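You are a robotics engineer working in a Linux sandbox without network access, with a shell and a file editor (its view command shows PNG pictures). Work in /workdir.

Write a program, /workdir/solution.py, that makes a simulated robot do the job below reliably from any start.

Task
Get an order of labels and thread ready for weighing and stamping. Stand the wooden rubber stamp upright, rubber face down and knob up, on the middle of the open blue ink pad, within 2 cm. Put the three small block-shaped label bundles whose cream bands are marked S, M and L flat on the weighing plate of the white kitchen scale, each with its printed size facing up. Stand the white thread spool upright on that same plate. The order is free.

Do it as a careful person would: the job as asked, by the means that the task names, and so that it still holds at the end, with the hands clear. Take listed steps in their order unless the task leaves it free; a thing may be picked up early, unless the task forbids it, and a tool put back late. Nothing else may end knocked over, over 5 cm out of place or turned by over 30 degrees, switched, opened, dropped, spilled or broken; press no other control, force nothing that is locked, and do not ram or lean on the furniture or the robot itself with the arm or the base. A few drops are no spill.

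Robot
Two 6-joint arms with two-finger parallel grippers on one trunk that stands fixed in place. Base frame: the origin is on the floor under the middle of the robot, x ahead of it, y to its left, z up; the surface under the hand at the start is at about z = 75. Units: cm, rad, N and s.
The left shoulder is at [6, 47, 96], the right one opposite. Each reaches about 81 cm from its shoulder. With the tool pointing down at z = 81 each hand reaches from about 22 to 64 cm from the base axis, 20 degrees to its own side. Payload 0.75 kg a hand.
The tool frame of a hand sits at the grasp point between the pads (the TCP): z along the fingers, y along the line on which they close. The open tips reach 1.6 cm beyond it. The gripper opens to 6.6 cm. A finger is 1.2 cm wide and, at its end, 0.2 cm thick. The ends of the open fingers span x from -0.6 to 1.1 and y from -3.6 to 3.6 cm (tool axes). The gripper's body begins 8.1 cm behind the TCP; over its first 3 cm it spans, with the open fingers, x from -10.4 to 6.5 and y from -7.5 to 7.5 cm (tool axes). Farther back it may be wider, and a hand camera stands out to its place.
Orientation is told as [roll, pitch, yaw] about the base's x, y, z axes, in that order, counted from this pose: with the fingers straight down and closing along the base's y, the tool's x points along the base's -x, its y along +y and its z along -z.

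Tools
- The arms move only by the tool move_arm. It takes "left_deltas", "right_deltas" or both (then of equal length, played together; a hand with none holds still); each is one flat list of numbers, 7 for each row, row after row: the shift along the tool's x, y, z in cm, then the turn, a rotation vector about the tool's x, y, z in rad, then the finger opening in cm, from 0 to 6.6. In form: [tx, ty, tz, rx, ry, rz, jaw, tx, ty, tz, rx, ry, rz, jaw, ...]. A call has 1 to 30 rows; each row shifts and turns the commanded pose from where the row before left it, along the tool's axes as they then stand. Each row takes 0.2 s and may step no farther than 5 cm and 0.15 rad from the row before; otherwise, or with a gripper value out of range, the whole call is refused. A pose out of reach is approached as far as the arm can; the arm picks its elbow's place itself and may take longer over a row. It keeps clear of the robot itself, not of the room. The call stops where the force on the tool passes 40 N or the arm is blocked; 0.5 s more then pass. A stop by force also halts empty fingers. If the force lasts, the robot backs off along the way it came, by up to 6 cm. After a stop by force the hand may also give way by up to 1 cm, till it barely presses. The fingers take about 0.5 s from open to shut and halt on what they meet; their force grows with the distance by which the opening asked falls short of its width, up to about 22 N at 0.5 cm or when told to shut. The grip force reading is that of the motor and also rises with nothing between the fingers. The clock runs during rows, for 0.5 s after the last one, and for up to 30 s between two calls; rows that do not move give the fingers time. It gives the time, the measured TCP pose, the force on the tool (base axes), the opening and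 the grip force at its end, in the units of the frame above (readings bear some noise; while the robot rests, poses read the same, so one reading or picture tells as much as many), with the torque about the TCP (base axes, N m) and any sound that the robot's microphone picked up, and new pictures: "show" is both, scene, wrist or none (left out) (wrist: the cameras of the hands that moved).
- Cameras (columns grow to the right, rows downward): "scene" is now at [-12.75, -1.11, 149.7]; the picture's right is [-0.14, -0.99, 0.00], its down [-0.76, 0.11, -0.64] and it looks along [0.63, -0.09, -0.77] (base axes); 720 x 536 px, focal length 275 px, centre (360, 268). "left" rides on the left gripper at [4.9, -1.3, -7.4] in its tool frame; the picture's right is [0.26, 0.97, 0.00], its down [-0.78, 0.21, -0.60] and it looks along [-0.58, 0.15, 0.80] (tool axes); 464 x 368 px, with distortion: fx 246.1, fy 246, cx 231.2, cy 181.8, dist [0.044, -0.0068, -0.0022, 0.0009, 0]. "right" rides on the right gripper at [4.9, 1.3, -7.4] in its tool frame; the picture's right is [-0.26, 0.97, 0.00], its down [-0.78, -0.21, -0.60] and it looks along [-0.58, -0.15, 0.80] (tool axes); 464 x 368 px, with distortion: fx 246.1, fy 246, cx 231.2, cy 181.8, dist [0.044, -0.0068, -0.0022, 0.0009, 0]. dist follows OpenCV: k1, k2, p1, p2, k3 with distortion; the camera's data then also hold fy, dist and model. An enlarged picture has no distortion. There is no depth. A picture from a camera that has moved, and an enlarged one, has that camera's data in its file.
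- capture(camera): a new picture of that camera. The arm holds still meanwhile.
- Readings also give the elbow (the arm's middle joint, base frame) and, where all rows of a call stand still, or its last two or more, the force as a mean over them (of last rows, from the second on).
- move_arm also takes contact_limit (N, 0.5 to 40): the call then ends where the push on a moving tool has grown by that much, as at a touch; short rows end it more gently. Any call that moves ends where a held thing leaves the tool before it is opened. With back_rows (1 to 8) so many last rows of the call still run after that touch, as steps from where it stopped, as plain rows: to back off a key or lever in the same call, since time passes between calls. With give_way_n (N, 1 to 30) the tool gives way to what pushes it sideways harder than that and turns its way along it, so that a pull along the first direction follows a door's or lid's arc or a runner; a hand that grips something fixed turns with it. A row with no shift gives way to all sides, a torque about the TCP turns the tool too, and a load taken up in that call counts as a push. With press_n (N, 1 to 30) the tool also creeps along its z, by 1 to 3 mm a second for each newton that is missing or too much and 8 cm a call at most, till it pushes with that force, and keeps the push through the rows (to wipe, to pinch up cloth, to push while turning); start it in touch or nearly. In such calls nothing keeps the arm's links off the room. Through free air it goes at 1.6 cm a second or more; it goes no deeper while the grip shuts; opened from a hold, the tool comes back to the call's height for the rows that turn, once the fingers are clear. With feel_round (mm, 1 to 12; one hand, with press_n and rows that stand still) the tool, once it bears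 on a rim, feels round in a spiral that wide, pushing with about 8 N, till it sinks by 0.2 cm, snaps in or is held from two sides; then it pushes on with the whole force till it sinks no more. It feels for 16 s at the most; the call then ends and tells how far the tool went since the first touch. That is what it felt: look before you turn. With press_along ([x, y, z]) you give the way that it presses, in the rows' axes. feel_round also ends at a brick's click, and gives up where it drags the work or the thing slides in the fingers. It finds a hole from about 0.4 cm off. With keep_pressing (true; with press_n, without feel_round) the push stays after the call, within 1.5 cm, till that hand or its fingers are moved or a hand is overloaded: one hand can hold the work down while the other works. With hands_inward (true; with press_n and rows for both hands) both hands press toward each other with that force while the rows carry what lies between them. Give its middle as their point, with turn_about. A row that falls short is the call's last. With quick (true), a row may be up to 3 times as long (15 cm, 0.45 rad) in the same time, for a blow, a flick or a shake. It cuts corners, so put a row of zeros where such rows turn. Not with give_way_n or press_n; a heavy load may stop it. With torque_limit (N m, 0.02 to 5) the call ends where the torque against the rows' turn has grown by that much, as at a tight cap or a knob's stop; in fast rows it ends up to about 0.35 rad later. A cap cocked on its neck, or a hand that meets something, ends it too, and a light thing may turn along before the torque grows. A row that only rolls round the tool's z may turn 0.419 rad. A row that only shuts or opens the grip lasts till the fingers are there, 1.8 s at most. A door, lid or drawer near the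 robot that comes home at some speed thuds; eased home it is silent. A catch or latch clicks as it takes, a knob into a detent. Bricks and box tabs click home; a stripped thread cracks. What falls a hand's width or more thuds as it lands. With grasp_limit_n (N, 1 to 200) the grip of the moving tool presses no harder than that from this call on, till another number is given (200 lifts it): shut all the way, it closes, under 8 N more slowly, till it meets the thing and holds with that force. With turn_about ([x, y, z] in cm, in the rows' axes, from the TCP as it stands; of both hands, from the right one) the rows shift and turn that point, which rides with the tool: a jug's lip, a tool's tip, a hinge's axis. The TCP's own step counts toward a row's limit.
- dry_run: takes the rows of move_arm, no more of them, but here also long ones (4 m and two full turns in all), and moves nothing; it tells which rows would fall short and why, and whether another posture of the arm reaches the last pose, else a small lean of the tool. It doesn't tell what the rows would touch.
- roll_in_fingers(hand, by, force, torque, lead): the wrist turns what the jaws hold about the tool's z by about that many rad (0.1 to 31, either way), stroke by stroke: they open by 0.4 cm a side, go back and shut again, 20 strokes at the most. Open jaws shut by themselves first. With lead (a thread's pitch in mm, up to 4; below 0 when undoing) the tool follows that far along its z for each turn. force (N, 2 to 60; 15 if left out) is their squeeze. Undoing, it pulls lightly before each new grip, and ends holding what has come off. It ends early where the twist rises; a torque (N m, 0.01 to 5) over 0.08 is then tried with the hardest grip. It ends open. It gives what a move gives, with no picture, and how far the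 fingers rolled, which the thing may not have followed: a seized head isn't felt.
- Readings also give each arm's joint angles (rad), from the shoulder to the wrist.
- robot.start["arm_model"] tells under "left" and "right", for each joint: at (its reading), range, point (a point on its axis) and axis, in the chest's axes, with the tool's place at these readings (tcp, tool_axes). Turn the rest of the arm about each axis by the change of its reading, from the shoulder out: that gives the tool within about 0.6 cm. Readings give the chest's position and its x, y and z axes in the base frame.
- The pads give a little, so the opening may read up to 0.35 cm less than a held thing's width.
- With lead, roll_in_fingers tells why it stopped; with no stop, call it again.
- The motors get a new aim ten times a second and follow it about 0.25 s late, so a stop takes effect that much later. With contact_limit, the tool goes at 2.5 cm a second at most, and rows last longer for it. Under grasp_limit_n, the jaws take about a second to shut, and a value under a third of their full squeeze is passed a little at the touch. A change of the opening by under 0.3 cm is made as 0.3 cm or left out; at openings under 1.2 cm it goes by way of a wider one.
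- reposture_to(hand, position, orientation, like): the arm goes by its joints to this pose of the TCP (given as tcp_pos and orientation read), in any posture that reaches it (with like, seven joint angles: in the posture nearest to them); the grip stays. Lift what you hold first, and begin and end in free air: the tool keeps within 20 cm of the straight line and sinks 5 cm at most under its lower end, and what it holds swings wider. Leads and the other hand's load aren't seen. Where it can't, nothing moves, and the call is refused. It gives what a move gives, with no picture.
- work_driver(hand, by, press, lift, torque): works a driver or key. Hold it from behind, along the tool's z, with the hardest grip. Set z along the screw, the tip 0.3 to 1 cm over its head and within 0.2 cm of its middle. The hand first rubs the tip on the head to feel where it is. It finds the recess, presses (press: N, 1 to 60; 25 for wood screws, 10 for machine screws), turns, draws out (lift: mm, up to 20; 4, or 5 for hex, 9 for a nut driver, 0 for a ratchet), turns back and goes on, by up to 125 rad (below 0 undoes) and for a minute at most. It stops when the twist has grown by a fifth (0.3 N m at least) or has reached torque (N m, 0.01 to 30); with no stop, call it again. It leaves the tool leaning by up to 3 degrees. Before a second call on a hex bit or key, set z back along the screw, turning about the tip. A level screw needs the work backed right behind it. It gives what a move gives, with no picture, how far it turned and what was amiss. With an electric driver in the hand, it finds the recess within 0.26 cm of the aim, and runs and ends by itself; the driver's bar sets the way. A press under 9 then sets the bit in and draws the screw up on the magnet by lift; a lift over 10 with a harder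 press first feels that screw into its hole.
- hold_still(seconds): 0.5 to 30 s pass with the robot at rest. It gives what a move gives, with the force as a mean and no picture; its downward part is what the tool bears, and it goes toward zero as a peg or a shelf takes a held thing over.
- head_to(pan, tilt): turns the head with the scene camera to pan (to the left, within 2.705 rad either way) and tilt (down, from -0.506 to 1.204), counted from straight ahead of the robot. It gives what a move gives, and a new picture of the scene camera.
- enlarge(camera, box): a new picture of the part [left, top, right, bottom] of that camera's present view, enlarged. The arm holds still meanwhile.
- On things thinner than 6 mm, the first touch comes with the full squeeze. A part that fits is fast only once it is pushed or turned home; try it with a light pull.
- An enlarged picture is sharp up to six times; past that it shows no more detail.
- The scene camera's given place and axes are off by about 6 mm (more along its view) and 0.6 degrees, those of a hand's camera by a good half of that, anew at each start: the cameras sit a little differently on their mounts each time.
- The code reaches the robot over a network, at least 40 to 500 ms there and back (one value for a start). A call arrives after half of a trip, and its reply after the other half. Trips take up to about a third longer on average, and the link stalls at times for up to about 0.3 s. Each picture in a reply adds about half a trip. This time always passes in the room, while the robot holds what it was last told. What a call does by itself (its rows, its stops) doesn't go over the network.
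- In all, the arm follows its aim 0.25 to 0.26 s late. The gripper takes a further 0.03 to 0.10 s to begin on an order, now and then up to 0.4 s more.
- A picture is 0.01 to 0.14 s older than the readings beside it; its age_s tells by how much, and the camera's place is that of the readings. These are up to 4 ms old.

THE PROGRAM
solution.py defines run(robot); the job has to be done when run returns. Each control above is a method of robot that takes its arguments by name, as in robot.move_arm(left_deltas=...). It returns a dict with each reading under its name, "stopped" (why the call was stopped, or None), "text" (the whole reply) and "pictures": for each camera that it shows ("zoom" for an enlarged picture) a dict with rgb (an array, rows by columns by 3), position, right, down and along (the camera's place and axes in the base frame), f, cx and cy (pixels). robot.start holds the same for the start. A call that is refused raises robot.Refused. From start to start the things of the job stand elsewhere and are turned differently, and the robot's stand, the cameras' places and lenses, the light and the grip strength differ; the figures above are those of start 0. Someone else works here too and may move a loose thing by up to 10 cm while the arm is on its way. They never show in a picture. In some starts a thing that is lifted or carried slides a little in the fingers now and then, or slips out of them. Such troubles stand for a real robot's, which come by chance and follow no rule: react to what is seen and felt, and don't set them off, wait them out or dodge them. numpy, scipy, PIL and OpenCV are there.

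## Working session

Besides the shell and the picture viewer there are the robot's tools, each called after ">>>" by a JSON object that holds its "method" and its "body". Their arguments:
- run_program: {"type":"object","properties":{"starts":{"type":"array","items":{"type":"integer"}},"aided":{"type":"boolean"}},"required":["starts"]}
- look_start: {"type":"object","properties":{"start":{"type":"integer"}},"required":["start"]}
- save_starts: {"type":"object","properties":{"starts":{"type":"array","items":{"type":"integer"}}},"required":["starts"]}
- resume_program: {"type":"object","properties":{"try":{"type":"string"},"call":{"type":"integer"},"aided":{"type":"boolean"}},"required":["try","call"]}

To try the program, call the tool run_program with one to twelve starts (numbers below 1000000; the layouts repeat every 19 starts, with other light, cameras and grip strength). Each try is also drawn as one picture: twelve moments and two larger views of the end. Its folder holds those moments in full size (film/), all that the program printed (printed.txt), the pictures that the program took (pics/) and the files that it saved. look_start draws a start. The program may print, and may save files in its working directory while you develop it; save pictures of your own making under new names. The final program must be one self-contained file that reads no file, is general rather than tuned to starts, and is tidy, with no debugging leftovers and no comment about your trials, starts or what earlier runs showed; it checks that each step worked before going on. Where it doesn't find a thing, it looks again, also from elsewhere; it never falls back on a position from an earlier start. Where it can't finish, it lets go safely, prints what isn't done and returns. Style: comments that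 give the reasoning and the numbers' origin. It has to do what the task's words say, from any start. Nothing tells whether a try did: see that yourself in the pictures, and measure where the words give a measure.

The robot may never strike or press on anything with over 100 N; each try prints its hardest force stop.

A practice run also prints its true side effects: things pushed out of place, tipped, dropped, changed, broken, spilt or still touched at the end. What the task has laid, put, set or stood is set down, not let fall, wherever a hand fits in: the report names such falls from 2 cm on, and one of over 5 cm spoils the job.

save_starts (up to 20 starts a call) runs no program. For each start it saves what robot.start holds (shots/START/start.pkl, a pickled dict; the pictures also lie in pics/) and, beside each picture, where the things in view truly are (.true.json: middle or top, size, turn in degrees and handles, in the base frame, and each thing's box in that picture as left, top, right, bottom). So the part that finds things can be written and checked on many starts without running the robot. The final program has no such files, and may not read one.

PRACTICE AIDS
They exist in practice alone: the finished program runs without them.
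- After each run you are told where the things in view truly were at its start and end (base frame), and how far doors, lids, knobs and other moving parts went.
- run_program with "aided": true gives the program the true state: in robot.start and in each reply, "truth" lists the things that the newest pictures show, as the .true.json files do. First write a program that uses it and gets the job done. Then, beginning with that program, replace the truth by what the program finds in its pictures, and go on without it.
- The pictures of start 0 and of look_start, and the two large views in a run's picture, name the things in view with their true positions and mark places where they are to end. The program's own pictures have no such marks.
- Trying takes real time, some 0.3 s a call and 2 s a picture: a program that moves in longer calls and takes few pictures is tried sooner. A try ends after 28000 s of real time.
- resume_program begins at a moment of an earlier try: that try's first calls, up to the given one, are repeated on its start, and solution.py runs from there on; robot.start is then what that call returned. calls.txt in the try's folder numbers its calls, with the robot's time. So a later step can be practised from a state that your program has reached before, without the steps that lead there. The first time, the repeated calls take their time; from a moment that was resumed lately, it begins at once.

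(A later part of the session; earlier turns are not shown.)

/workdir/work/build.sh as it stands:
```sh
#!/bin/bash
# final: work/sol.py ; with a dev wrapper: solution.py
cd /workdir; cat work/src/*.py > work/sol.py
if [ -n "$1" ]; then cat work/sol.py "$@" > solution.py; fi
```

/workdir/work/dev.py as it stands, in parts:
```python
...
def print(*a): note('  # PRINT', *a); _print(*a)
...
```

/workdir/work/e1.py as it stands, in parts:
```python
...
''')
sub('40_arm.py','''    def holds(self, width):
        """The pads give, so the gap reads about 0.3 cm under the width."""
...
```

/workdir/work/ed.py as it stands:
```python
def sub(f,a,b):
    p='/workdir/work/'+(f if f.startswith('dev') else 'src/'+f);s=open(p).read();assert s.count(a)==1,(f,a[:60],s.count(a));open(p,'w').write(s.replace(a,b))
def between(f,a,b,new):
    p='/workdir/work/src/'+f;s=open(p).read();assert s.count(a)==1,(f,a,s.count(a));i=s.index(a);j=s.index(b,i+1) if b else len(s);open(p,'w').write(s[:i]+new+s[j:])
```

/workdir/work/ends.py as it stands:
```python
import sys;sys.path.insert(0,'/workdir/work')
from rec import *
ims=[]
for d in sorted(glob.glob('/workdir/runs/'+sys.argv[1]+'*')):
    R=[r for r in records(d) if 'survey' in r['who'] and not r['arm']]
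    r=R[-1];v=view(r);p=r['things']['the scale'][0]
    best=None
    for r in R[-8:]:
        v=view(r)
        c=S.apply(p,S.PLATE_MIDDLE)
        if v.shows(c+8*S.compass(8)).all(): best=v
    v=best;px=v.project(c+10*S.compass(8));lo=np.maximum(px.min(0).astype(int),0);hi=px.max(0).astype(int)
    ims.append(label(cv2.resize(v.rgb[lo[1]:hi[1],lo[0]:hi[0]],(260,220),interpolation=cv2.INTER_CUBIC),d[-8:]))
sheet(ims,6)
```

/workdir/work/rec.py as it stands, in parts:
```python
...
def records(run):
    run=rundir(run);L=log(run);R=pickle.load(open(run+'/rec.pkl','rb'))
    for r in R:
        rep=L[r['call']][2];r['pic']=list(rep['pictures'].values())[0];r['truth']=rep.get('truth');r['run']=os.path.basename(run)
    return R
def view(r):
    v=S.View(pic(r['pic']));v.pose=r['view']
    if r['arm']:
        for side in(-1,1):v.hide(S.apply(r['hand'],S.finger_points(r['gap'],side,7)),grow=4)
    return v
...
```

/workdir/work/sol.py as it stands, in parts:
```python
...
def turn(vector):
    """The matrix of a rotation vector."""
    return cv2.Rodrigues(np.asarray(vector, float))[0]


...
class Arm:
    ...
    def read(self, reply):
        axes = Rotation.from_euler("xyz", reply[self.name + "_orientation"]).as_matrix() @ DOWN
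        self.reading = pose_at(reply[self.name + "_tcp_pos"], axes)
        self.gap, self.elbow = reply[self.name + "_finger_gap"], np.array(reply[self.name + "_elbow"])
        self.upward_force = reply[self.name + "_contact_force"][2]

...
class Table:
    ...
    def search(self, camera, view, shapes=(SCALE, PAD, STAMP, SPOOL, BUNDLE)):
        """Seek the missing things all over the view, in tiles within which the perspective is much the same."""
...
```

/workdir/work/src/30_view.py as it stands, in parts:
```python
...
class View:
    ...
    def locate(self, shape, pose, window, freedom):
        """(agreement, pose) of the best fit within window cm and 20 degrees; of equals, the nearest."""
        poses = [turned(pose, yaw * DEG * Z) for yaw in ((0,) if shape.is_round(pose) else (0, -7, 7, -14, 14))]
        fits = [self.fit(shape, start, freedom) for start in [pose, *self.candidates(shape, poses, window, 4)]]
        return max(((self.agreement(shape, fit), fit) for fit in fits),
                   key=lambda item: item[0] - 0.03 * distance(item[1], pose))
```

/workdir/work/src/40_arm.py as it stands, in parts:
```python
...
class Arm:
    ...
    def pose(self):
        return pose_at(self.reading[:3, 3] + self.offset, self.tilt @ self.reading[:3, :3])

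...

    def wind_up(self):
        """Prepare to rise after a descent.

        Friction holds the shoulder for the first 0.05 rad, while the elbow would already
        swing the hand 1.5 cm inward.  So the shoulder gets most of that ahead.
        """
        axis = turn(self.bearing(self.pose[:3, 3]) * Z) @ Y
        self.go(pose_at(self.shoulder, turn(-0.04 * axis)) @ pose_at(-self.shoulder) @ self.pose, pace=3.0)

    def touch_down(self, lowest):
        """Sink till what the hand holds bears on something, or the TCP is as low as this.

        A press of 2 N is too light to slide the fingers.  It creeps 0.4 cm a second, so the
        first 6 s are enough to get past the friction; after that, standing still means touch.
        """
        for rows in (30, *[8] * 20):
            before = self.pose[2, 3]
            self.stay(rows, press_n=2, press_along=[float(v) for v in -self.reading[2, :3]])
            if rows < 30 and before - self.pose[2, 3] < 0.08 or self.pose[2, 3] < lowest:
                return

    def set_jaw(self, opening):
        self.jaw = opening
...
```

>>> {"method": "run_program", "body": {"starts": [300,301,302,303,304,305,306,307,308,309,310,311]}}

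```text
start 300: the program ran to its end; ended at 285 s after 184 calls; force stops 0; side effects: none; picture: runs/019_start300/film.png
truly, at the start (base frame, cm): rubber stamp middle [44.2, 8.8, 78.9], turned 0.0 degrees; ink pad middle [35.9, 24.1, 75.6], turned 152.0 degrees; label bundle middle [39.0, -27.4, 75.7], turned -135.0 degrees; kitchen scale pan top [45.8, -5.0, 76.8], turned -90.0 degrees; label bundle middle [27.5, -13.8, 75.7], turned -82.0 degrees; label bundle middle [30.2, -24.0, 75.7], turned 57.0 degrees; thread spool middle [47.8, 19.7, 77.1], turned -94.0 degrees; kitchen scale tare button middle [35.4, -10.5, 76.9], slid to -0.0 (shut 0.0, open 0.2); kitchen scale middle [44.0, -5.0, 75.9], turned -90.0 degrees; size label middle [58.1, -17.4, 74.9], turned 26.0 degrees; size label middle [58.7, -14.5, 74.9], turned 19.0 degrees; size label middle [58.6, -20.4, 74.9], turned 21.0 degrees; size label middle [58.1, -23.5, 74.9], turned -16.0 degrees; size label middle [58.2, -26.5, 74.9], turned 0.0 degrees; size label middle [62.6, -17.4, 74.9], turned -32.0 degrees; size label middle [63.0, -14.5, 74.9], turned -20.0 degrees
truly, at the end (base frame, cm): rubber stamp middle [35.8, 24.4, 80.0], turned -16.0 degrees; ink pad middle [35.9, 24.1, 75.6], turned 152.0 degrees; label bundle middle [42.0, -8.9, 77.5], turned -91.0 degrees; kitchen scale pan top [45.8, -5.0, 76.8], turned -90.0 degrees; label bundle middle [48.1, -8.6, 77.5], turned -150.0 degrees; label bundle middle [42.0, -1.0, 77.5], turned 90.0 degrees; thread spool middle [50.8, -1.1, 78.9], turned -33.0 degrees; kitchen scale tare button middle [35.4, -10.5, 76.9], slid to -0.0 (shut 0.0, open 0.2); size label middle [58.8, -29.5, 74.9], turned 20.0 degrees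; pen middle [63.7, 38.0, 75.3], turned 14.0 degrees; size label middle [58.2, -26.5, 74.9], turned 0.0 degrees
truly, parts that move: kitchen scale tare button slides from 0 (shut) to 2 (open) mm: -0 at the start, -0 to -0 on the way, -0 at the end
trouble: bundle S is not where it was
done

start 301: the program ran to its end; ended at 267 s after 181 calls; force stops 0; side effects: none; picture: runs/019_start301/film.png
truly, at the start (base frame, cm): rubber stamp middle [44.6, 5.3, 78.9], turned 0.0 degrees; ink pad middle [48.2, 17.1, 75.6], turned -9.0 degrees; label bundle middle [43.6, -30.2, 75.7], turned 91.0 degrees; kitchen scale pan top [45.8, -10.0, 76.8], turned -90.0 degrees; label bundle middle [36.3, -36.0, 75.7], turned 53.0 degrees; label bundle middle [34.2, -23.8, 75.7], turned 10.0 degrees; thread spool middle [33.2, 20.1, 77.1], turned 131.0 degrees; kitchen scale tare button middle [35.4, -15.5, 76.9], slid to -0.0 (shut 0.0, open 0.2); kitchen scale middle [44.0, -10.0, 75.9], turned -90.0 degrees; size label middle [58.1, -28.5, 74.9], turned -16.0 degrees; size label middle [58.1, -22.5, 74.9], turned 26.0 degrees; size label middle [58.6, -25.4, 74.9], turned 21.0 degrees; size label middle [58.2, -31.5, 74.9], turned 0.0 degrees; size label middle [58.7, -19.5, 74.9], turned 19.0 degrees; size label middle [58.8, -34.5, 74.9], turned 20.0 degrees; size label middle [62.5, -25.4, 74.9], turned -2.0 degrees
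truly, at the end (base frame, cm): rubber stamp middle [48.5, 17.1, 80.0], turned 4.0 degrees; ink pad middle [48.2, 17.1, 75.6], turned -9.0 degrees; label bundle middle [42.0, -14.2, 77.5], turned 90.0 degrees; kitchen scale pan top [45.8, -10.0, 76.8], turned -90.0 degrees; label bundle middle [47.6, -13.9, 77.5], turned 30.0 degrees; label bundle middle [42.0, -5.9, 77.5], turned 90.0 degrees; thread spool middle [46.8, -6.4, 78.9], turned -155.0 degrees; kitchen scale tare button middle [35.4, -15.5, 76.9], slid to -0.0 (shut 0.0, open 0.2); size label middle [58.8, -34.5, 74.9], turned 20.0 degrees; size label middle [58.2, -31.5, 74.9], turned 0.0 degrees; size label middle [58.1, -28.5, 74.9], turned -16.0 degrees; pink rag middle [57.0, 70.7, 75.2], its own corners [[53.3, 75.8, 75.0], [52.9, 65.6, 75.1], [56.8, 63.6, 75.4], [63.6, 75.8, 75.4]], 75% lying open; size label middle [62.7, -34.5, 74.9], turned -21.0 degrees; pen middle [63.7, 33.0, 75.3], turned 14.0 degrees; size label middle [62.2, -31.5, 74.9], turned -34.0 degrees; size label middle [58.6, -25.4, 74.9], turned 21.0 degrees
truly, parts that move: kitchen scale tare button slides from 0 (shut) to 2 (open) mm: -0 at the start, -0 to -0 on the way, -0 at the end
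done

start 302: the program ran to its end; ended at 298 s after 191 calls; force stops 0; side effects: none; picture: runs/019_start302/film.png
truly, at the start (base frame, cm): rubber stamp middle [43.2, 2.5, 78.9], turned 0.0 degrees; ink pad middle [52.1, 27.9, 75.6], turned 166.0 degrees; label bundle middle [55.3, -28.2, 75.7], turned -140.0 degrees; kitchen scale pan top [50.8, -10.0, 76.8], turned -90.0 degrees; label bundle middle [35.9, -30.8, 75.7], turned 47.0 degrees; label bundle middle [37.7, -23.9, 75.7], turned -14.0 degrees; thread spool middle [41.3, 18.9, 77.1], turned 144.0 degrees; kitchen scale tare button middle [40.4, -15.5, 76.9], slid to -0.0 (shut 0.0, open 0.2); kitchen scale middle [49.0, -10.0, 75.9], turned -90.0 degrees; size label middle [63.1, -22.5, 74.9], turned 26.0 degrees; size label middle [63.7, -19.5, 74.9], turned 19.0 degrees; size label middle [63.6, -25.4, 74.9], turned 21.0 degrees; size label middle [63.1, -28.5, 74.9], turned -16.0 degrees; size label middle [63.2, -31.5, 74.9], turned 0.0 degrees; size label middle [67.6, -22.4, 74.9], turned -32.0 degrees; size label middle [63.8, -34.5, 74.9], turned 20.0 degrees
truly, at the end (base frame, cm): rubber stamp middle [52.4, 27.9, 80.0], turned -1.0 degrees; ink pad middle [52.1, 27.9, 75.6], turned 166.0 degrees; label bundle middle [45.9, -14.1, 77.5], turned -89.0 degrees; kitchen scale pan top [50.2, -10.0, 76.8], turned -89.0 degrees; label bundle middle [52.4, -13.9, 77.5], turned 46.0 degrees; label bundle middle [45.9, -6.3, 77.5], turned -90.0 degrees; thread spool middle [50.0, -6.6, 78.9], turned 71.0 degrees; kitchen scale tare button middle [39.9, -15.7, 76.9], slid to -0.0 (shut 0.0, open 0.2)
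truly, parts that move: kitchen scale tare button slides from 0 (shut) to 2 (open) mm: -0 at the start, -0 to -0 on the way, -0 at the end
trouble: bundle L is not where it was
done

start 303: the program ran to its end; ended at 273 s after 164 calls; force stops 0; side effects: none; picture: runs/019_start303/film.png
truly, at the start (base frame, cm): rubber stamp middle [40.9, 17.7, 78.9], turned 0.0 degrees; ink pad middle [45.9, 30.0, 75.6], turned -175.0 degrees; label bundle middle [50.5, -32.8, 75.7], turned -142.0 degrees; kitchen scale pan top [45.8, -10.0, 76.8], turned -90.0 degrees; label bundle middle [34.2, -34.8, 75.7], turned -52.0 degrees; label bundle middle [41.2, -23.1, 75.7], turned -128.0 degrees; thread spool middle [47.6, 14.4, 77.1], turned 95.0 degrees; kitchen scale tare button middle [35.4, -15.5, 76.9], slid to -0.0 (shut 0.0, open 0.2); kitchen scale middle [44.0, -10.0, 75.9], turned -90.0 degrees; size label middle [58.1, -22.5, 74.9], turned 26.0 degrees; size label middle [58.6, -25.4, 74.9], turned 21.0 degrees; size label middle [58.1, -28.5, 74.9], turned -16.0 degrees; size label middle [58.7, -19.5, 74.9], turned 19.0 degrees; size label middle [58.2, -31.5, 74.9], turned 0.0 degrees; size label middle [58.8, -34.5, 74.9], turned 20.0 degrees; size label middle [62.6, -22.4, 74.9], turned -32.0 degrees
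truly, at the end (base frame, cm): rubber stamp middle [46.2, 29.9, 80.0], turned 4.0 degrees; ink pad middle [45.9, 30.0, 75.6], turned -175.0 degrees; label bundle middle [42.0, -13.5, 77.5], turned -89.0 degrees; kitchen scale pan top [45.8, -10.0, 76.8], turned -90.0 degrees; label bundle middle [47.9, -13.8, 77.5], turned 0.0 degrees; label bundle middle [41.7, -5.9, 77.5], turned -90.0 degrees; thread spool middle [47.1, -6.1, 78.9], turned 35.0 degrees; kitchen scale tare button middle [35.4, -15.5, 76.9], slid to -0.0 (shut 0.0, open 0.2); size label middle [58.1, -28.5, 74.9], turned -16.0 degrees
truly, parts that move: kitchen scale tare button slides from 0 (shut) to 2 (open) mm: -0 at the start, -0 to -0 on the way, -0 at the end
done

start 304: the program ran to its end; ended at 241 s after 155 calls; force stops 0; side effects: none; picture: runs/019_start304/film.png
truly, at the start (base frame, cm): rubber stamp middle [43.7, 13.8, 78.9], turned 0.0 degrees; ink pad middle [40.0, 23.5, 75.6], turned 129.0 degrees; label bundle middle [44.9, -20.8, 75.7], turned 15.0 degrees; kitchen scale pan top [40.8, -5.0, 76.8], turned -90.0 degrees; label bundle middle [36.2, -19.1, 75.7], turned 143.0 degrees; label bundle middle [26.7, -20.2, 75.7], turned 40.0 degrees; thread spool middle [30.7, 14.4, 77.1], turned 78.0 degrees; kitchen scale tare button middle [30.4, -10.5, 76.9], slid to -0.0 (shut 0.0, open 0.2); kitchen scale middle [39.0, -5.0, 75.9], turned -90.0 degrees; size label middle [53.1, -17.5, 74.9], turned 26.0 degrees; size label middle [53.1, -23.5, 74.9], turned -16.0 degrees; size label middle [53.6, -20.4, 74.9], turned 21.0 degrees; size label middle [53.2, -26.5, 74.9], turned 0.0 degrees; size label middle [53.7, -14.5, 74.9], turned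 19.0 degrees; size label middle [53.8, -29.5, 74.9], turned 20.0 degrees; size label middle [57.5, -20.4, 74.9], turned -2.0 degrees
truly, at the end (base frame, cm): rubber stamp middle [40.2, 23.3, 80.0], turned -42.0 degrees; ink pad middle [40.0, 23.5, 75.6], turned 129.0 degrees; label bundle middle [36.9, -8.8, 77.5], turned 90.0 degrees; kitchen scale pan top [40.8, -4.8, 76.8], turned -90.0 degrees; label bundle middle [42.7, -8.7, 77.5], turned -166.0 degrees; label bundle middle [37.1, -0.7, 77.5], turned 91.0 degrees; thread spool middle [45.1, -0.9, 78.9], turned 138.0 degrees; pen middle [58.7, 38.0, 75.3], turned 14.0 degrees; marker middle [60.6, 34.5, 75.9], turned -70.0 degrees; notebook middle [58.5, 27.3, 75.4], turned -158.0 degrees; S and M label tub middle [66.2, 46.5, 79.0], turned -93.0 degrees; kitchen scale tare button middle [30.4, -10.4, 76.9], slid to -0.0 (shut 0.0, open 0.2); size label middle [61.3, -29.5, 74.9], turned -8.0 degrees
truly, parts that move: kitchen scale tare button slides from 0 (shut) to 2 (open) mm: -0 at the start, -0 to -0 on the way, -0 at the end
done

start 305: the program ran to its end; ended at 313 s after 177 calls; force stops 0; side effects: none; picture: runs/019_start305/film.png
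truly, at the start (base frame, cm): rubber stamp middle [49.9, 3.7, 78.9], turned 0.0 degrees; ink pad middle [42.1, 20.6, 75.6], turned -5.0 degrees; label bundle middle [40.6, -28.9, 75.7], turned -113.0 degrees; kitchen scale pan top [50.8, -10.0, 76.8], turned -90.0 degrees; label bundle middle [35.0, -23.4, 75.7], turned -97.0 degrees; label bundle middle [52.7, -35.7, 75.7], turned 71.0 degrees; thread spool middle [51.8, 9.3, 77.1], turned 3.0 degrees; kitchen scale tare button middle [40.4, -15.5, 76.9], slid to -0.0 (shut 0.0, open 0.2); kitchen scale middle [49.0, -10.0, 75.9], turned -90.0 degrees; size label middle [63.1, -28.5, 74.9], turned -16.0 degrees; size label middle [63.1, -22.5, 74.9], turned 26.0 degrees; size label middle [63.6, -25.4, 74.9], turned 21.0 degrees; size label middle [63.2, -31.5, 74.9], turned 0.0 degrees; size label middle [63.7, -19.5, 74.9], turned 19.0 degrees; size label middle [63.8, -34.5, 74.9], turned 20.0 degrees; size label middle [67.5, -25.4, 74.9], turned -2.0 degrees
truly, at the end (base frame, cm): rubber stamp middle [42.2, 21.0, 80.0], turned -12.0 degrees; ink pad middle [42.1, 20.6, 75.6], turned -5.0 degrees; label bundle middle [47.0, -13.9, 77.5], turned -90.0 degrees; kitchen scale pan top [50.8, -10.0, 76.8], turned -90.0 degrees; label bundle middle [50.7, -14.1, 77.5], turned -89.0 degrees; label bundle middle [47.0, -6.1, 77.5], turned 90.0 degrees; thread spool middle [52.6, -6.6, 78.9], turned -43.0 degrees; kitchen scale tare button middle [40.4, -15.5, 76.9], slid to -0.0 (shut 0.0, open 0.2)
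truly, parts that move: kitchen scale tare button slides from 0 (shut) to 2 (open) mm: -0 at the start, -0 to -0 on the way, -0 at the end
trouble: bundle M is not where it was
done

start 306: the program ran to its end; ended at 278 s after 171 calls; force stops 0; side effects: none; picture: runs/019_start306/film.png
truly, at the start (base frame, cm): rubber stamp middle [35.2, 15.1, 78.9], turned 0.0 degrees; ink pad middle [47.1, 8.9, 75.6], turned -54.0 degrees; label bundle middle [50.0, -24.5, 75.7], turned -145.0 degrees; kitchen scale pan top [45.8, -10.0, 76.8], turned -90.0 degrees; label bundle middle [31.3, -31.2, 75.7], turned -64.0 degrees; label bundle middle [41.2, -35.0, 75.7], turned 172.0 degrees; thread spool middle [29.0, 2.8, 77.1], turned -15.0 degrees; kitchen scale tare button middle [35.4, -15.5, 76.9], slid to -0.0 (shut 0.0, open 0.2); size label middle [58.1, -28.5, 74.9], turned -16.0 degrees; size label middle [58.2, -31.5, 74.9], turned 0.0 degrees; size label middle [58.6, -25.4, 74.9], turned 21.0 degrees; size label middle [58.1, -22.5, 74.9], turned 26.0 degrees; kitchen scale middle [44.0, -10.0, 75.9], turned -90.0 degrees; size label middle [58.8, -34.5, 74.9], turned 20.0 degrees; size label middle [58.7, -19.5, 74.9], turned 19.0 degrees; size label middle [62.5, -25.4, 74.9], turned -2.0 degrees
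truly, at the end (base frame, cm): rubber stamp middle [47.3, 8.9, 80.0], turned -42.0 degrees; ink pad middle [47.1, 8.9, 75.6], turned -54.0 degrees; label bundle middle [42.2, -13.5, 77.5], turned -90.0 degrees; kitchen scale pan top [45.8, -10.0, 76.8], turned -90.0 degrees; label bundle middle [42.0, -5.9, 77.5], turned -90.0 degrees; label bundle middle [49.5, -14.1, 77.5], turned 90.0 degrees; thread spool middle [49.7, -5.9, 78.9], turned -45.0 degrees; kitchen scale tare button middle [35.4, -15.5, 76.9], slid to -0.0 (shut 0.0, open 0.2); size label middle [58.8, -34.5, 74.9], turned 20.0 degrees; size label middle [58.2, -31.5, 74.9], turned 0.0 degrees; size label middle [58.1, -28.5, 74.9], turned -16.0 degrees; pink rag middle [57.0, 70.7, 75.2], its own corners [[53.3, 75.8, 75.0], [52.9, 65.6, 75.1], [56.8, 63.6, 75.4], [63.6, 75.8, 75.4]], 75% lying open; size label middle [62.7, -34.5, 74.9], turned -21.0 degrees
truly, parts that move: kitchen scale tare button slides from 0 (shut) to 2 (open) mm: -0 at the start, -0 to -0 on the way, -0 at the end
trouble: bundle L is not where it was
done

start 307: the program ran to its end; ended at 299 s after 165 calls; force stops 0; side effects: none; picture: runs/019_start307/film.png
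truly, at the start (base frame, cm): rubber stamp middle [43.8, 16.8, 78.9], turned 0.0 degrees; ink pad middle [45.0, 39.9, 75.6], turned -65.0 degrees; label bundle middle [33.3, -18.9, 75.7], turned 101.0 degrees; kitchen scale pan top [45.8, 0.0, 76.8], turned -90.0 degrees; label bundle middle [40.2, -16.6, 75.7], turned -149.0 degrees; label bundle middle [44.6, -22.4, 75.7], turned -151.0 degrees; thread spool middle [31.5, 11.8, 77.1], turned -167.0 degrees; kitchen scale tare button middle [35.4, -5.5, 76.9], slid to -0.0 (shut 0.0, open 0.2); kitchen scale middle [44.0, 0.0, 75.9], turned -90.0 degrees; size label middle [58.1, -12.5, 74.9], turned 26.0 degrees; size label middle [58.6, -15.4, 74.9], turned 21.0 degrees; size label middle [58.1, -18.5, 74.9], turned -16.0 degrees; size label middle [58.7, -9.5, 74.9], turned 19.0 degrees; size label middle [58.2, -21.5, 74.9], turned 0.0 degrees; size label middle [58.8, -24.5, 74.9], turned 20.0 degrees; size label middle [62.6, -12.4, 74.9], turned -32.0 degrees
truly, at the end (base frame, cm): rubber stamp middle [45.7, 39.5, 80.0], turned -55.0 degrees; ink pad middle [45.0, 39.9, 75.6], turned -65.0 degrees; label bundle middle [41.6, -4.2, 77.5], turned 91.0 degrees; kitchen scale pan top [45.8, 0.0, 76.8], turned -90.0 degrees; label bundle middle [47.7, -3.9, 77.5], turned -134.0 degrees; label bundle middle [41.6, 2.1, 77.5], turned -89.0 degrees; thread spool middle [48.1, 3.6, 78.9], turned -106.0 degrees; pen middle [63.7, 43.0, 75.3], turned 14.0 degrees; marker middle [65.6, 39.5, 75.9], turned -70.0 degrees
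truly, parts that move: kitchen scale tare button slides from 0 (shut) to 2 (open) mm: -0 at the start, -0 to -0 on the way, -0 at the end
done

start 308: the program ran to its end; ended at 312 s after 170 calls; force stops 0; side effects: none; picture: runs/019_start308/film.png
truly, at the start (base frame, cm): rubber stamp middle [40.0, 19.3, 78.9], turned 0.0 degrees; ink pad middle [48.4, 38.4, 75.6], turned -174.0 degrees; label bundle middle [54.2, -23.7, 75.7], turned -30.0 degrees; kitchen scale pan top [50.8, 0.0, 76.8], turned -90.0 degrees; label bundle middle [43.6, -17.1, 75.7], turned 80.0 degrees; label bundle middle [37.2, -29.8, 75.7], turned -135.0 degrees; thread spool middle [47.2, 29.0, 77.1], turned -163.0 degrees; kitchen scale tare button middle [40.4, -5.5, 76.9], slid to -0.0 (shut 0.0, open 0.2); kitchen scale middle [49.0, 0.0, 75.9], turned -90.0 degrees; size label middle [63.1, -12.5, 74.9], turned 26.0 degrees; size label middle [63.1, -18.5, 74.9], turned -16.0 degrees; size label middle [63.6, -15.4, 74.9], turned 21.0 degrees; size label middle [63.7, -9.5, 74.9], turned 19.0 degrees; size label middle [63.2, -21.5, 74.9], turned 0.0 degrees; size label middle [63.8, -24.5, 74.9], turned 20.0 degrees
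truly, at the end (base frame, cm): rubber stamp middle [48.9, 38.3, 80.0], turned 4.0 degrees; ink pad middle [48.4, 38.4, 75.6], turned -174.0 degrees; label bundle middle [49.4, -4.0, 77.5], turned 30.0 degrees; kitchen scale pan top [50.8, 0.0, 76.8], turned -90.0 degrees; label bundle middle [47.3, 1.7, 77.5], turned 60.0 degrees; label bundle middle [55.2, -3.9, 77.5], turned -90.0 degrees; thread spool middle [53.1, 3.7, 78.9], turned 138.0 degrees
truly, parts that move: kitchen scale tare button slides from 0 (shut) to 2 (open) mm: -0 at the start, -0 to -0 on the way, -0 at the end
done

start 309: the program ran to its end; ended at 318 s after 189 calls; force stops 0; side effects: none; picture: runs/019_start309/film.png
truly, at the start (base frame, cm): rubber stamp middle [41.5, 17.0, 78.9], turned 0.0 degrees; ink pad middle [47.6, 32.7, 75.6], turned 18.0 degrees; label bundle middle [38.9, -22.0, 75.7], turned 21.0 degrees; kitchen scale pan top [50.8, -5.0, 76.8], turned -90.0 degrees; label bundle middle [50.8, -29.8, 75.7], turned -113.0 degrees; label bundle middle [41.9, -31.8, 75.7], turned 153.0 degrees; thread spool middle [38.2, 25.6, 77.1], turned -92.0 degrees; kitchen scale middle [49.0, -5.0, 75.9], turned -90.0 degrees; kitchen scale tare button middle [40.4, -10.5, 76.9], slid to -0.0 (shut 0.0, open 0.2); notebook middle [68.5, 27.3, 75.4], turned -158.0 degrees; marker middle [70.6, 34.5, 75.9], turned -70.0 degrees; ledger middle [72.7, 28.4, 74.7], turned -90.0 degrees; plastic mailer middle [74.8, 23.7, 75.3], its own corners [[70.1, 33.6, 76.1], [68.4, 14.8, 75.0], [79.4, 13.8, 75.0], [81.0, 32.7, 75.0]], 100% lying open; pen middle [68.7, 38.0, 75.3], turned 14.0 degrees; size label middle [63.7, -14.5, 74.9], turned 19.0 degrees
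truly, at the end (base frame, cm): rubber stamp middle [47.8, 32.5, 80.0], turned 6.0 degrees; ink pad middle [47.6, 32.7, 75.6], turned 18.0 degrees; label bundle middle [47.3, -8.9, 77.5], turned -91.0 degrees; kitchen scale pan top [51.0, -4.9, 76.8], turned -90.0 degrees; label bundle middle [52.6, -8.5, 77.5], turned -165.0 degrees; label bundle middle [47.5, -1.2, 77.5], turned 89.0 degrees; thread spool middle [53.3, -1.5, 78.9], turned 180.0 degrees
truly, parts that move: kitchen scale tare button slides from 0 (shut) to 2 (open) mm: -0 at the start, -0 to -0 on the way, -0 at the end
trouble: bundle S is not where it was
done

start 310: the program ran to its end; ended at 317 s after 181 calls; force stops 0; side effects: none; picture: runs/019_start310/film.png
truly, at the start (base frame, cm): rubber stamp middle [49.7, 26.9, 78.9], turned 0.0 degrees; ink pad middle [35.2, 25.1, 75.6], turned -177.0 degrees; label bundle middle [44.3, -15.7, 75.7], turned 10.0 degrees; kitchen scale pan top [45.8, 0.0, 76.8], turned -90.0 degrees; label bundle middle [31.8, -25.9, 75.7], turned 120.0 degrees; label bundle middle [42.4, -34.9, 75.7], turned -103.0 degrees; thread spool middle [38.5, 15.8, 77.1], turned 76.0 degrees; kitchen scale tare button middle [35.4, -5.5, 76.9], slid to -0.0 (shut 0.0, open 0.2); kitchen scale middle [44.0, 0.0, 75.9], turned -90.0 degrees; size label middle [58.1, -18.5, 74.9], turned -16.0 degrees; size label middle [58.2, -21.5, 74.9], turned 0.0 degrees; size label middle [58.6, -15.4, 74.9], turned 21.0 degrees; size label middle [58.8, -24.5, 74.9], turned 20.0 degrees; size label middle [58.1, -12.5, 74.9], turned 26.0 degrees; size label middle [58.7, -9.5, 74.9], turned 19.0 degrees; size label middle [62.2, -21.5, 74.9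], turned -34.0 degrees
truly, at the end (base frame, cm): rubber stamp middle [35.0, 25.2, 80.0], turned 4.0 degrees; ink pad middle [35.2, 25.1, 75.6], turned -177.0 degrees; label bundle middle [42.3, -3.7, 77.5], turned 89.0 degrees; kitchen scale pan top [45.8, 0.0, 76.8], turned -90.0 degrees; label bundle middle [47.4, -3.5, 77.5], turned 16.0 degrees; label bundle middle [41.2, 4.1, 77.5], turned -91.0 degrees; thread spool middle [45.8, 3.6, 78.9], turned 47.0 degrees; pen middle [63.7, 43.0, 75.3], turned 14.0 degrees
truly, parts that move: kitchen scale tare button slides from 0 (shut) to 2 (open) mm: -0 at the start, -0 to -0 on the way, -0 at the end
done

start 311: the program ran to its end; ended at 334 s after 175 calls; force stops 0; side effects: none; picture: runs/019_start311/film.png
truly, at the start (base frame, cm): rubber stamp middle [50.1, 13.8, 78.9], turned 0.0 degrees; ink pad middle [48.5, 29.5, 75.6], turned -99.0 degrees; label bundle middle [35.4, -30.7, 75.7], turned 130.0 degrees; kitchen scale pan top [45.8, -10.0, 76.8], turned -90.0 degrees; label bundle middle [29.9, -26.8, 75.7], turned 90.0 degrees; label bundle middle [46.9, -42.1, 75.7], turned 158.0 degrees; thread spool middle [28.8, -3.9, 77.1], turned 167.0 degrees; kitchen scale tare button middle [35.4, -15.5, 76.9], slid to -0.0 (shut 0.0, open 0.2); size label middle [58.2, -31.5, 74.9], turned 0.0 degrees; size label middle [58.1, -28.5, 74.9], turned -16.0 degrees; size label middle [58.8, -34.5, 74.9], turned 20.0 degrees; size label middle [58.6, -25.4, 74.9], turned 21.0 degrees; size label middle [58.1, -22.4, 74.9], turned 26.0 degrees; kitchen scale middle [44.0, -10.0, 75.9], turned -90.0 degrees; size label middle [62.2, -31.5, 74.9], turned -34.0 degrees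; size label middle [62.7, -34.4, 74.9], turned -21.0 degrees
truly, at the end (base frame, cm): rubber stamp middle [48.2, 29.6, 80.0], turned 74.0 degrees; ink pad middle [48.5, 29.5, 75.6], turned -99.0 degrees; label bundle middle [42.2, -13.7, 77.5], turned 90.0 degrees; kitchen scale pan top [45.8, -10.0, 76.8], turned -90.0 degrees; label bundle middle [42.1, -5.8, 77.5], turned 90.0 degrees; label bundle middle [48.0, -13.9, 77.5], turned -165.0 degrees; thread spool middle [49.4, -7.8, 78.9], turned -163.0 degrees; kitchen scale tare button middle [35.4, -15.5, 76.9], slid to -0.0 (shut 0.0, open 0.2); size label middle [58.8, -34.5, 74.9], turned 20.0 degrees; size label middle [58.2, -31.5, 74.9], turned 0.0 degrees
truly, parts that move: kitchen scale tare button slides from 0 (shut) to 2 (open) mm: -0 at the start, -0 to -0 on the way, -0 at the end
done
```

```bash
cd /workdir; python3 work/ends.py 019; grep -E "PLAN|touch_down|let_go|deliver" runs/019_start302/log.txt | grep -v carry | cut -c1-175 | tail -48
```

```text
  # PLAN bundle S right e 0.9 lean 6 w (2.24, 2.24) from [ 54.82 -28.63  75.68] yaw 40 up [-0. -0.  1.] to [ 46.27 -14.5   77.48] yaw 90 up [-0. -0.  1.] the scale
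35 56s r settle<deliver n3 p [ 46.82 -13.95  80.1 ] F [6. 5. 6.] gap 1.92 12.4 
36 57s r settle<deliver n1 p [ 46.5  -14.22  79.48] F [5. 4. 5.] gap 1.92 12.9 
37 64s r touch_down<deliver n30 p [ 46.51 -14.25  78.95] F [-3. -2.  9.] gap 1.92 13.3 
38 66s r touch_down<deliver n8 p [ 46.52 -14.25  78.95] F [-4. -2.  8.] gap 1.92 12.9 
39 67s r set_jaw<let_go n2 p [ 46.47 -14.28  78.79] F [-3. -2.  6.] gap 4.8 0.1 
40 68s r wind_up<let_go n1 p [ 46.48 -14.29  78.77] F [16. 12. -6.] gap 4.8 0.1 
41 69s r settle<let_go n3 p [ 46.32 -14.44  81.41] F [12. 10. -7.] gap 4.84 0.1 
  # PLAN bundle M right e 4.8 lean 6 w (2.24, 2.24) from [ 35.57 -31.36  75.68] yaw 47 up [-0. -0.  1.] to [ 52.27 -14.47  77.48] yaw 45 up [-0. -0.  1.] the scale
68 106s r settle<deliver n2 p [ 52.92 -14.25  79.65] F [8. 6. 5.] gap 1.92 13.4 
69 106s r settle<deliver n1 p [ 52.91 -14.55  79.42] F [8. 6. 4.] gap 1.92 12.7 
70 113s r touch_down<deliver n30 p [ 53.1  -14.45  78.76] F [-12.  -8.   7.] gap 1.92 12.8 
71 115s r touch_down<deliver n8 p [ 53.1  -14.45  78.75] F [-6. -3.  7.] gap 1.92 12.6 
72 117s r set_jaw<let_go n2 p [ 53.42 -14.88  78.7 ] F [-0. -2.  6.] gap 4.77 0.0 
73 117s r wind_up<let_go n1 p [ 53.42 -14.88  78.68] F [25. 16. -2.] gap 4.8 0.1 
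74 119s r settle<let_go n3 p [ 53.07 -14.98  80.9 ] F [24. 15. -6.] gap 4.84 0.1 
  # PLAN bundle L right e 4.8 lean 12 w (2.24, 2.24) from [ 37.33 -24.42  75.68] yaw 166 up [-0.  0.  1.] to [46.24 -6.5  77.48] yaw -90 up [-0. -0.  1.] the scale
  # PLAN bundle L right e 5.3 lean 18 w (2.24, 2.24) from [ 44.57 -26.07  75.68] yaw 161 up [-0.  0.  1.] to [46.24 -6.5  77.48] yaw 90 up [-0. -0.  1.] the scale
108 163s r settle<deliver n2 p [46.96 -6.94 80.62] F [5. 5. 6.] gap 1.92 12.8 
109 163s r settle<deliver n1 p [46.81 -7.4  80.1 ] F [4. 3. 5.] gap 1.92 13.0 
110 170s r touch_down<deliver n30 p [46.82 -7.42 78.8 ] F [2. 3. 7.] gap 1.92 12.8 
111 172s r touch_down<deliver n8 p [46.82 -7.42 78.79] F [1. 2. 9.] gap 1.92 13.0 
112 174s r set_jaw<let_go n2 p [47.16 -7.66 78.82] F [-4. -5.  7.] gap 4.77 0.0 
113 175s r wind_up<let_go n1 p [47.13 -7.67 78.81] F [15.  9. -3.] gap 4.8 0.0 
114 176s r settle<let_go n3 p [46.81 -7.99 80.72] F [18. 16. -8.] gap 4.8 0.1 
  # PLAN the stamp left e 2.2 lean 18 w (3.2, 3.2) from [42.73  1.97 78.9 ] yaw -178 up [0. 0. 1.] to [51.25 27.31 79.85] yaw 177 up [-0.  0.  1.] the ink pad
146 220s l settle<deliver n2 p [52.17 27.89 84.58] F [-12.   4.   0.] gap 2.98 13.0 
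147 221s l settle<deliver n2 p [52.43 27.84 83.82] F [-16.   5.   2.] gap 2.98 13.0 
148 222s l settle<deliver n1 p [52.58 27.92 83.57] F [-17.   6.  -0.] gap 2.98 12.5 
149 228s l touch_down<deliver n30 p [52.94 27.77 82.93] F [-5.  3.  6.] gap 2.98 12.6 
150 231s l touch_down<deliver n8 p [52.95 27.76 82.92] F [-3.  1.  8.] gap 2.98 13.1 
151 232s l set_jaw<let_go n2 p [52.83 27.67 82.69] F [-8.  2.  3.] gap 6.57 0.0 
152 233s l wind_up<let_go n1 p [52.83 27.64 82.69] F [ 5. -2. -7.] gap 6.57 0.0 
153 234s l settle<let_go n5 p [51.9  28.58 87.49] F [18. -7. -5.] gap 6.57 0.1 
  # PLAN the spool left e 20.6 lean 42 w (1.9, 2.8) from [40.71 18.34 77.12] yaw 0 up [ 0. -0.  1.] to [49.55 -6.5  78.92] yaw -74 up [-0. -0.  1.] the scale
180 273s l settle<deliver n2 p [49.44 -5.36 80.13] F [-14.  21.   6.] gap 2.17 13.7 
181 280s l touch_down<deliver n30 p [49.82 -5.63 79.18] F [-9. 13.  8.] gap 2.17 13.5 
182 282s l touch_down<deliver n8 p [49.84 -5.64 79.17] F [-4.  5.  8.] gap 2.17 13.4 
183 284s l set_jaw<let_go n2 p [49.75 -5.59 78.78] F [-1.  1.  4.] gap 6.17 0.1 
184 284s l wind_up<let_go n1 p [49.76 -5.53 78.77] F [ 2. -3. -5.] gap 6.17 0.1 
185 287s l settle<let_go n7 p [46.17 -3.3  83.25] F [ 13. -21.  -7.] gap 6.17 0.1 
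```

View /workdir/work/a.png

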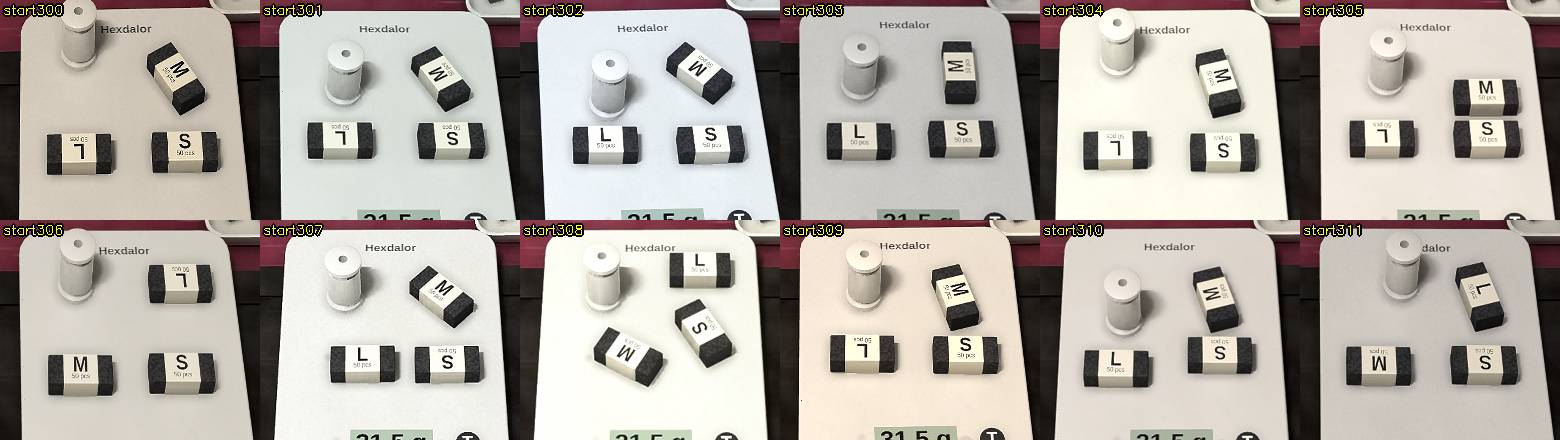

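```bash
cd /workdir; cat > work/x15.py <<'E'
import sys;sys.path.insert(0,'work')
from rec import *
for run in sys.argv[1:]:
    R=records(run);p=R[-1]['things']['the scale'][0];print(run);last=None
    for r in R[2:]:
        if not r['arm'] and ('survey' in r['who'][:2] or 'has_moved' in r['who'][:2]):
            v=view(r);q=v.locate(S.SCALE,p,1.5,S.ON_FLOOR)
            if q[0]>.4: print('  ',r['call'],r['who'][:2],r['plan'],round(q[0],2),q[1][:2,3])
E
python3 work/x15.py 019_start302 019_start304 019_start309
```

```text
019_start302
   7 ['survey', 'w'] None 0.95 [ 48.5  -10.47]
   33 ['has_moved', 'deliver'] ('bundle S', 'the scale') 0.85 [ 48.45 -10.49]
   44 ['survey', 'w'] ('bundle S', 'the scale') 0.94 [ 48.5  -10.47]
   66 ['has_moved', 'deliver'] ('bundle M', 'the scale') 0.86 [ 48.45 -10.49]
   77 ['survey', 'w'] ('bundle M', 'the scale') 0.95 [ 48.49 -10.46]
   88 ['survey', 'w'] ('bundle L', 'the scale') 0.95 [ 48.48 -10.46]
   106 ['has_moved', 'deliver'] ('bundle L', 'the scale') 0.83 [ 48.45 -10.48]
   117 ['survey', 'w'] ('bundle L', 'the scale') 0.95 [ 47.89 -10.53]
   156 ['survey', 'w'] ('the stamp', 'the ink pad') 0.95 [ 47.89 -10.53]
   178 ['has_moved', 'deliver'] ('the spool', 'the scale') 0.77 [ 47.85 -10.55]
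   189 ['survey', 'w'] ('the spool', 'the scale') 0.95 [ 47.89 -10.53]
019_start304
   7 ['survey', 'w'] None 0.94 [38.71 -3.44]
   33 ['has_moved', 'deliver'] ('bundle S', 'the scale') 0.74 [38.69 -3.45]
   43 ['survey', 'w'] ('bundle S', 'the scale') 0.95 [38.71 -3.44]
   58 ['has_moved', 'deliver'] ('bundle M', 'the scale') 0.85 [38.69 -3.46]
   69 ['survey', 'w'] ('bundle M', 'the scale') 0.94 [38.72 -3.26]
   86 ['has_moved', 'deliver'] ('bundle L', 'the scale') 0.81 [38.7  -3.27]
   96 ['survey', 'w'] ('bundle L', 'the scale') 0.94 [38.72 -3.25]
   125 ['survey', 'w'] ('the stamp', 'the ink pad') 0.94 [38.72 -3.26]
   144 ['has_moved', 'deliver'] ('the spool', 'the scale') 0.9 [38.7  -3.26]
   154 ['survey', 'w'] ('the spool', 'the scale') 0.94 [38.72 -3.26]
019_start309
   7 ['survey', 'w'] None 0.96 [48.69 -5.87]
   24 ['survey', 'w'] ('bundle S', 'the scale') 0.96 [48.69 -5.87]
   44 ['has_moved', 'deliver'] ('bundle S', 'the scale') 0.87 [48.67 -5.87]
   54 ['survey', 'w'] ('bundle S', 'the scale') 0.96 [48.88 -5.82]
   74 ['has_moved', 'deliver'] ('bundle M', 'the scale') 0.85 [48.85 -5.84]
   87 ['survey', 'w'] ('bundle M', 'the scale') 0.96 [48.89 -5.83]
   108 ['has_moved', 'deliver'] ('bundle L', 'the scale') 0.84 [48.85 -5.84]
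   119 ['survey', 'w'] ('bundle L', 'the scale') 0.96 [48.93 -5.81]
   155 ['survey', 'w'] ('the stamp', 'the ink pad') 0.96 [48.92 -5.81]
   177 ['has_moved', 'deliver'] ('the spool', 'the scale') 0.7 [48.9  -5.81]
   188 ['survey', 'w'] ('the spool', 'the scale') 0.96 [48.93 -5.81]
```

```bash
cd /workdir; cat > work/x16.py <<'E'
import sys,glob,re,numpy as np
np.set_printoptions(precision=2,suppress=True,linewidth=170)
rows={}
for d in sorted(glob.glob('/workdir/runs/'+sys.argv[1]+'*')):
    L=[l for l in open(d+'/log.txt').read().splitlines()]
    what=None
    for i,l in enumerate(L):
        if '# PLAN' in l: what=l.split()[3][:2] if l.split()[2]=='the' else 'b'
        if 'set_jaw<let_go' in l:
            j=i-1
            while 'touch_down' not in L[j] and i-j<3:j-=1
            if 'touch_down' not in L[j]:continue
            P=lambda l:np.array(re.search(r' p \[(.*?)\] F \[(.*?)\]',l).group(1).split()+re.search(r' p \[(.*?)\] F \[(.*?)\]',l).group(2).split(),float)
            a,b,c=P(L[j]),P(L[i]),P(L[i+1]);m=P(L[i-1])
            rows.setdefault(what,[]).append([a[5],m[2]-a[2],m[5],np.linalg.norm((b-m)[:2]),b[2]-m[2],b[5],np.linalg.norm((c-b)[:2]),c[2]-b[2],c[5]])
print('Fz_touch | pre dz Fz | open dxy dz Fz | wind dxy dz Fz')
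for k,v in rows.items():
    v=np.array(v);print(k,len(v));print(np.percentile(v,[0,10,50,90,100],axis=0))
E
python3 work/x16.py '01[59]'
```

```text
Fz_touch | pre dz Fz | open dxy dz Fz | wind dxy dz Fz
b 72
[[ 6.    0.    6.    0.   -0.4  -1.    0.   -0.24 -8.  ]
 [ 7.    0.    7.    0.01 -0.25  0.    0.01 -0.07 -6.  ]
 [ 8.    0.    8.    0.05 -0.05  4.5   0.06  0.   -5.  ]
 [ 9.    0.    9.    0.16  0.01  7.    0.11  0.04 -4.  ]
 [ 9.    0.    9.    0.54  0.06 10.    0.21  0.19 -2.  ]]
st 24
[[  6.     0.     6.     0.    -0.39  -2.     0.01  -0.04 -10.  ]
 [  6.     0.     6.     0.01  -0.19  -1.     0.03  -0.01  -8.  ]
 [  8.     0.     8.     0.04  -0.07   3.     0.07   0.09  -6.  ]
 [  8.7    0.     8.7    0.08   0.01   5.     0.12   0.26  -5.  ]
 [ 10.     0.    10.     0.19   0.02   7.     0.17   0.28  -4.  ]]
sp 24
[[ 6.    0.    6.    0.03 -0.7  -1.    0.   -0.16 -8.  ]
 [ 7.    0.    7.    0.04 -0.65 -0.7   0.02 -0.1  -7.7 ]
 [ 8.    0.    8.    0.1  -0.33  2.5   0.07 -0.01 -5.5 ]
 [ 8.    0.    8.    0.27  0.01  4.7   0.13  0.04 -4.  ]
 [ 9.    0.    9.    0.3   0.03  5.    0.24  0.15 -3.  ]]
```

```bash
cd /workdir; python3 - <<'E'
import sys;sys.path.insert(0,'/workdir/work')
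from ed import *
sub('40_arm.py','def wind_up(self):','def wind_up(self, angle=0.04):')
sub('40_arm.py','turn(-0.04 * axis)','turn(-angle * axis)')
sub('40_arm.py','''            if rows < 30 and before - self.pose[2, 3] < 0.08 or self.pose[2, 3] < lowest:
                return
''','''            if rows < 30 and before - self.pose[2, 3] < 0.08 or self.pose[2, 3] < lowest:
                break
        self.wind_up(0.02)                 # eases the press, or the fingertips would sink as they open
''')
E
work/build.sh work/dev.py
```

```text
(no output)
```

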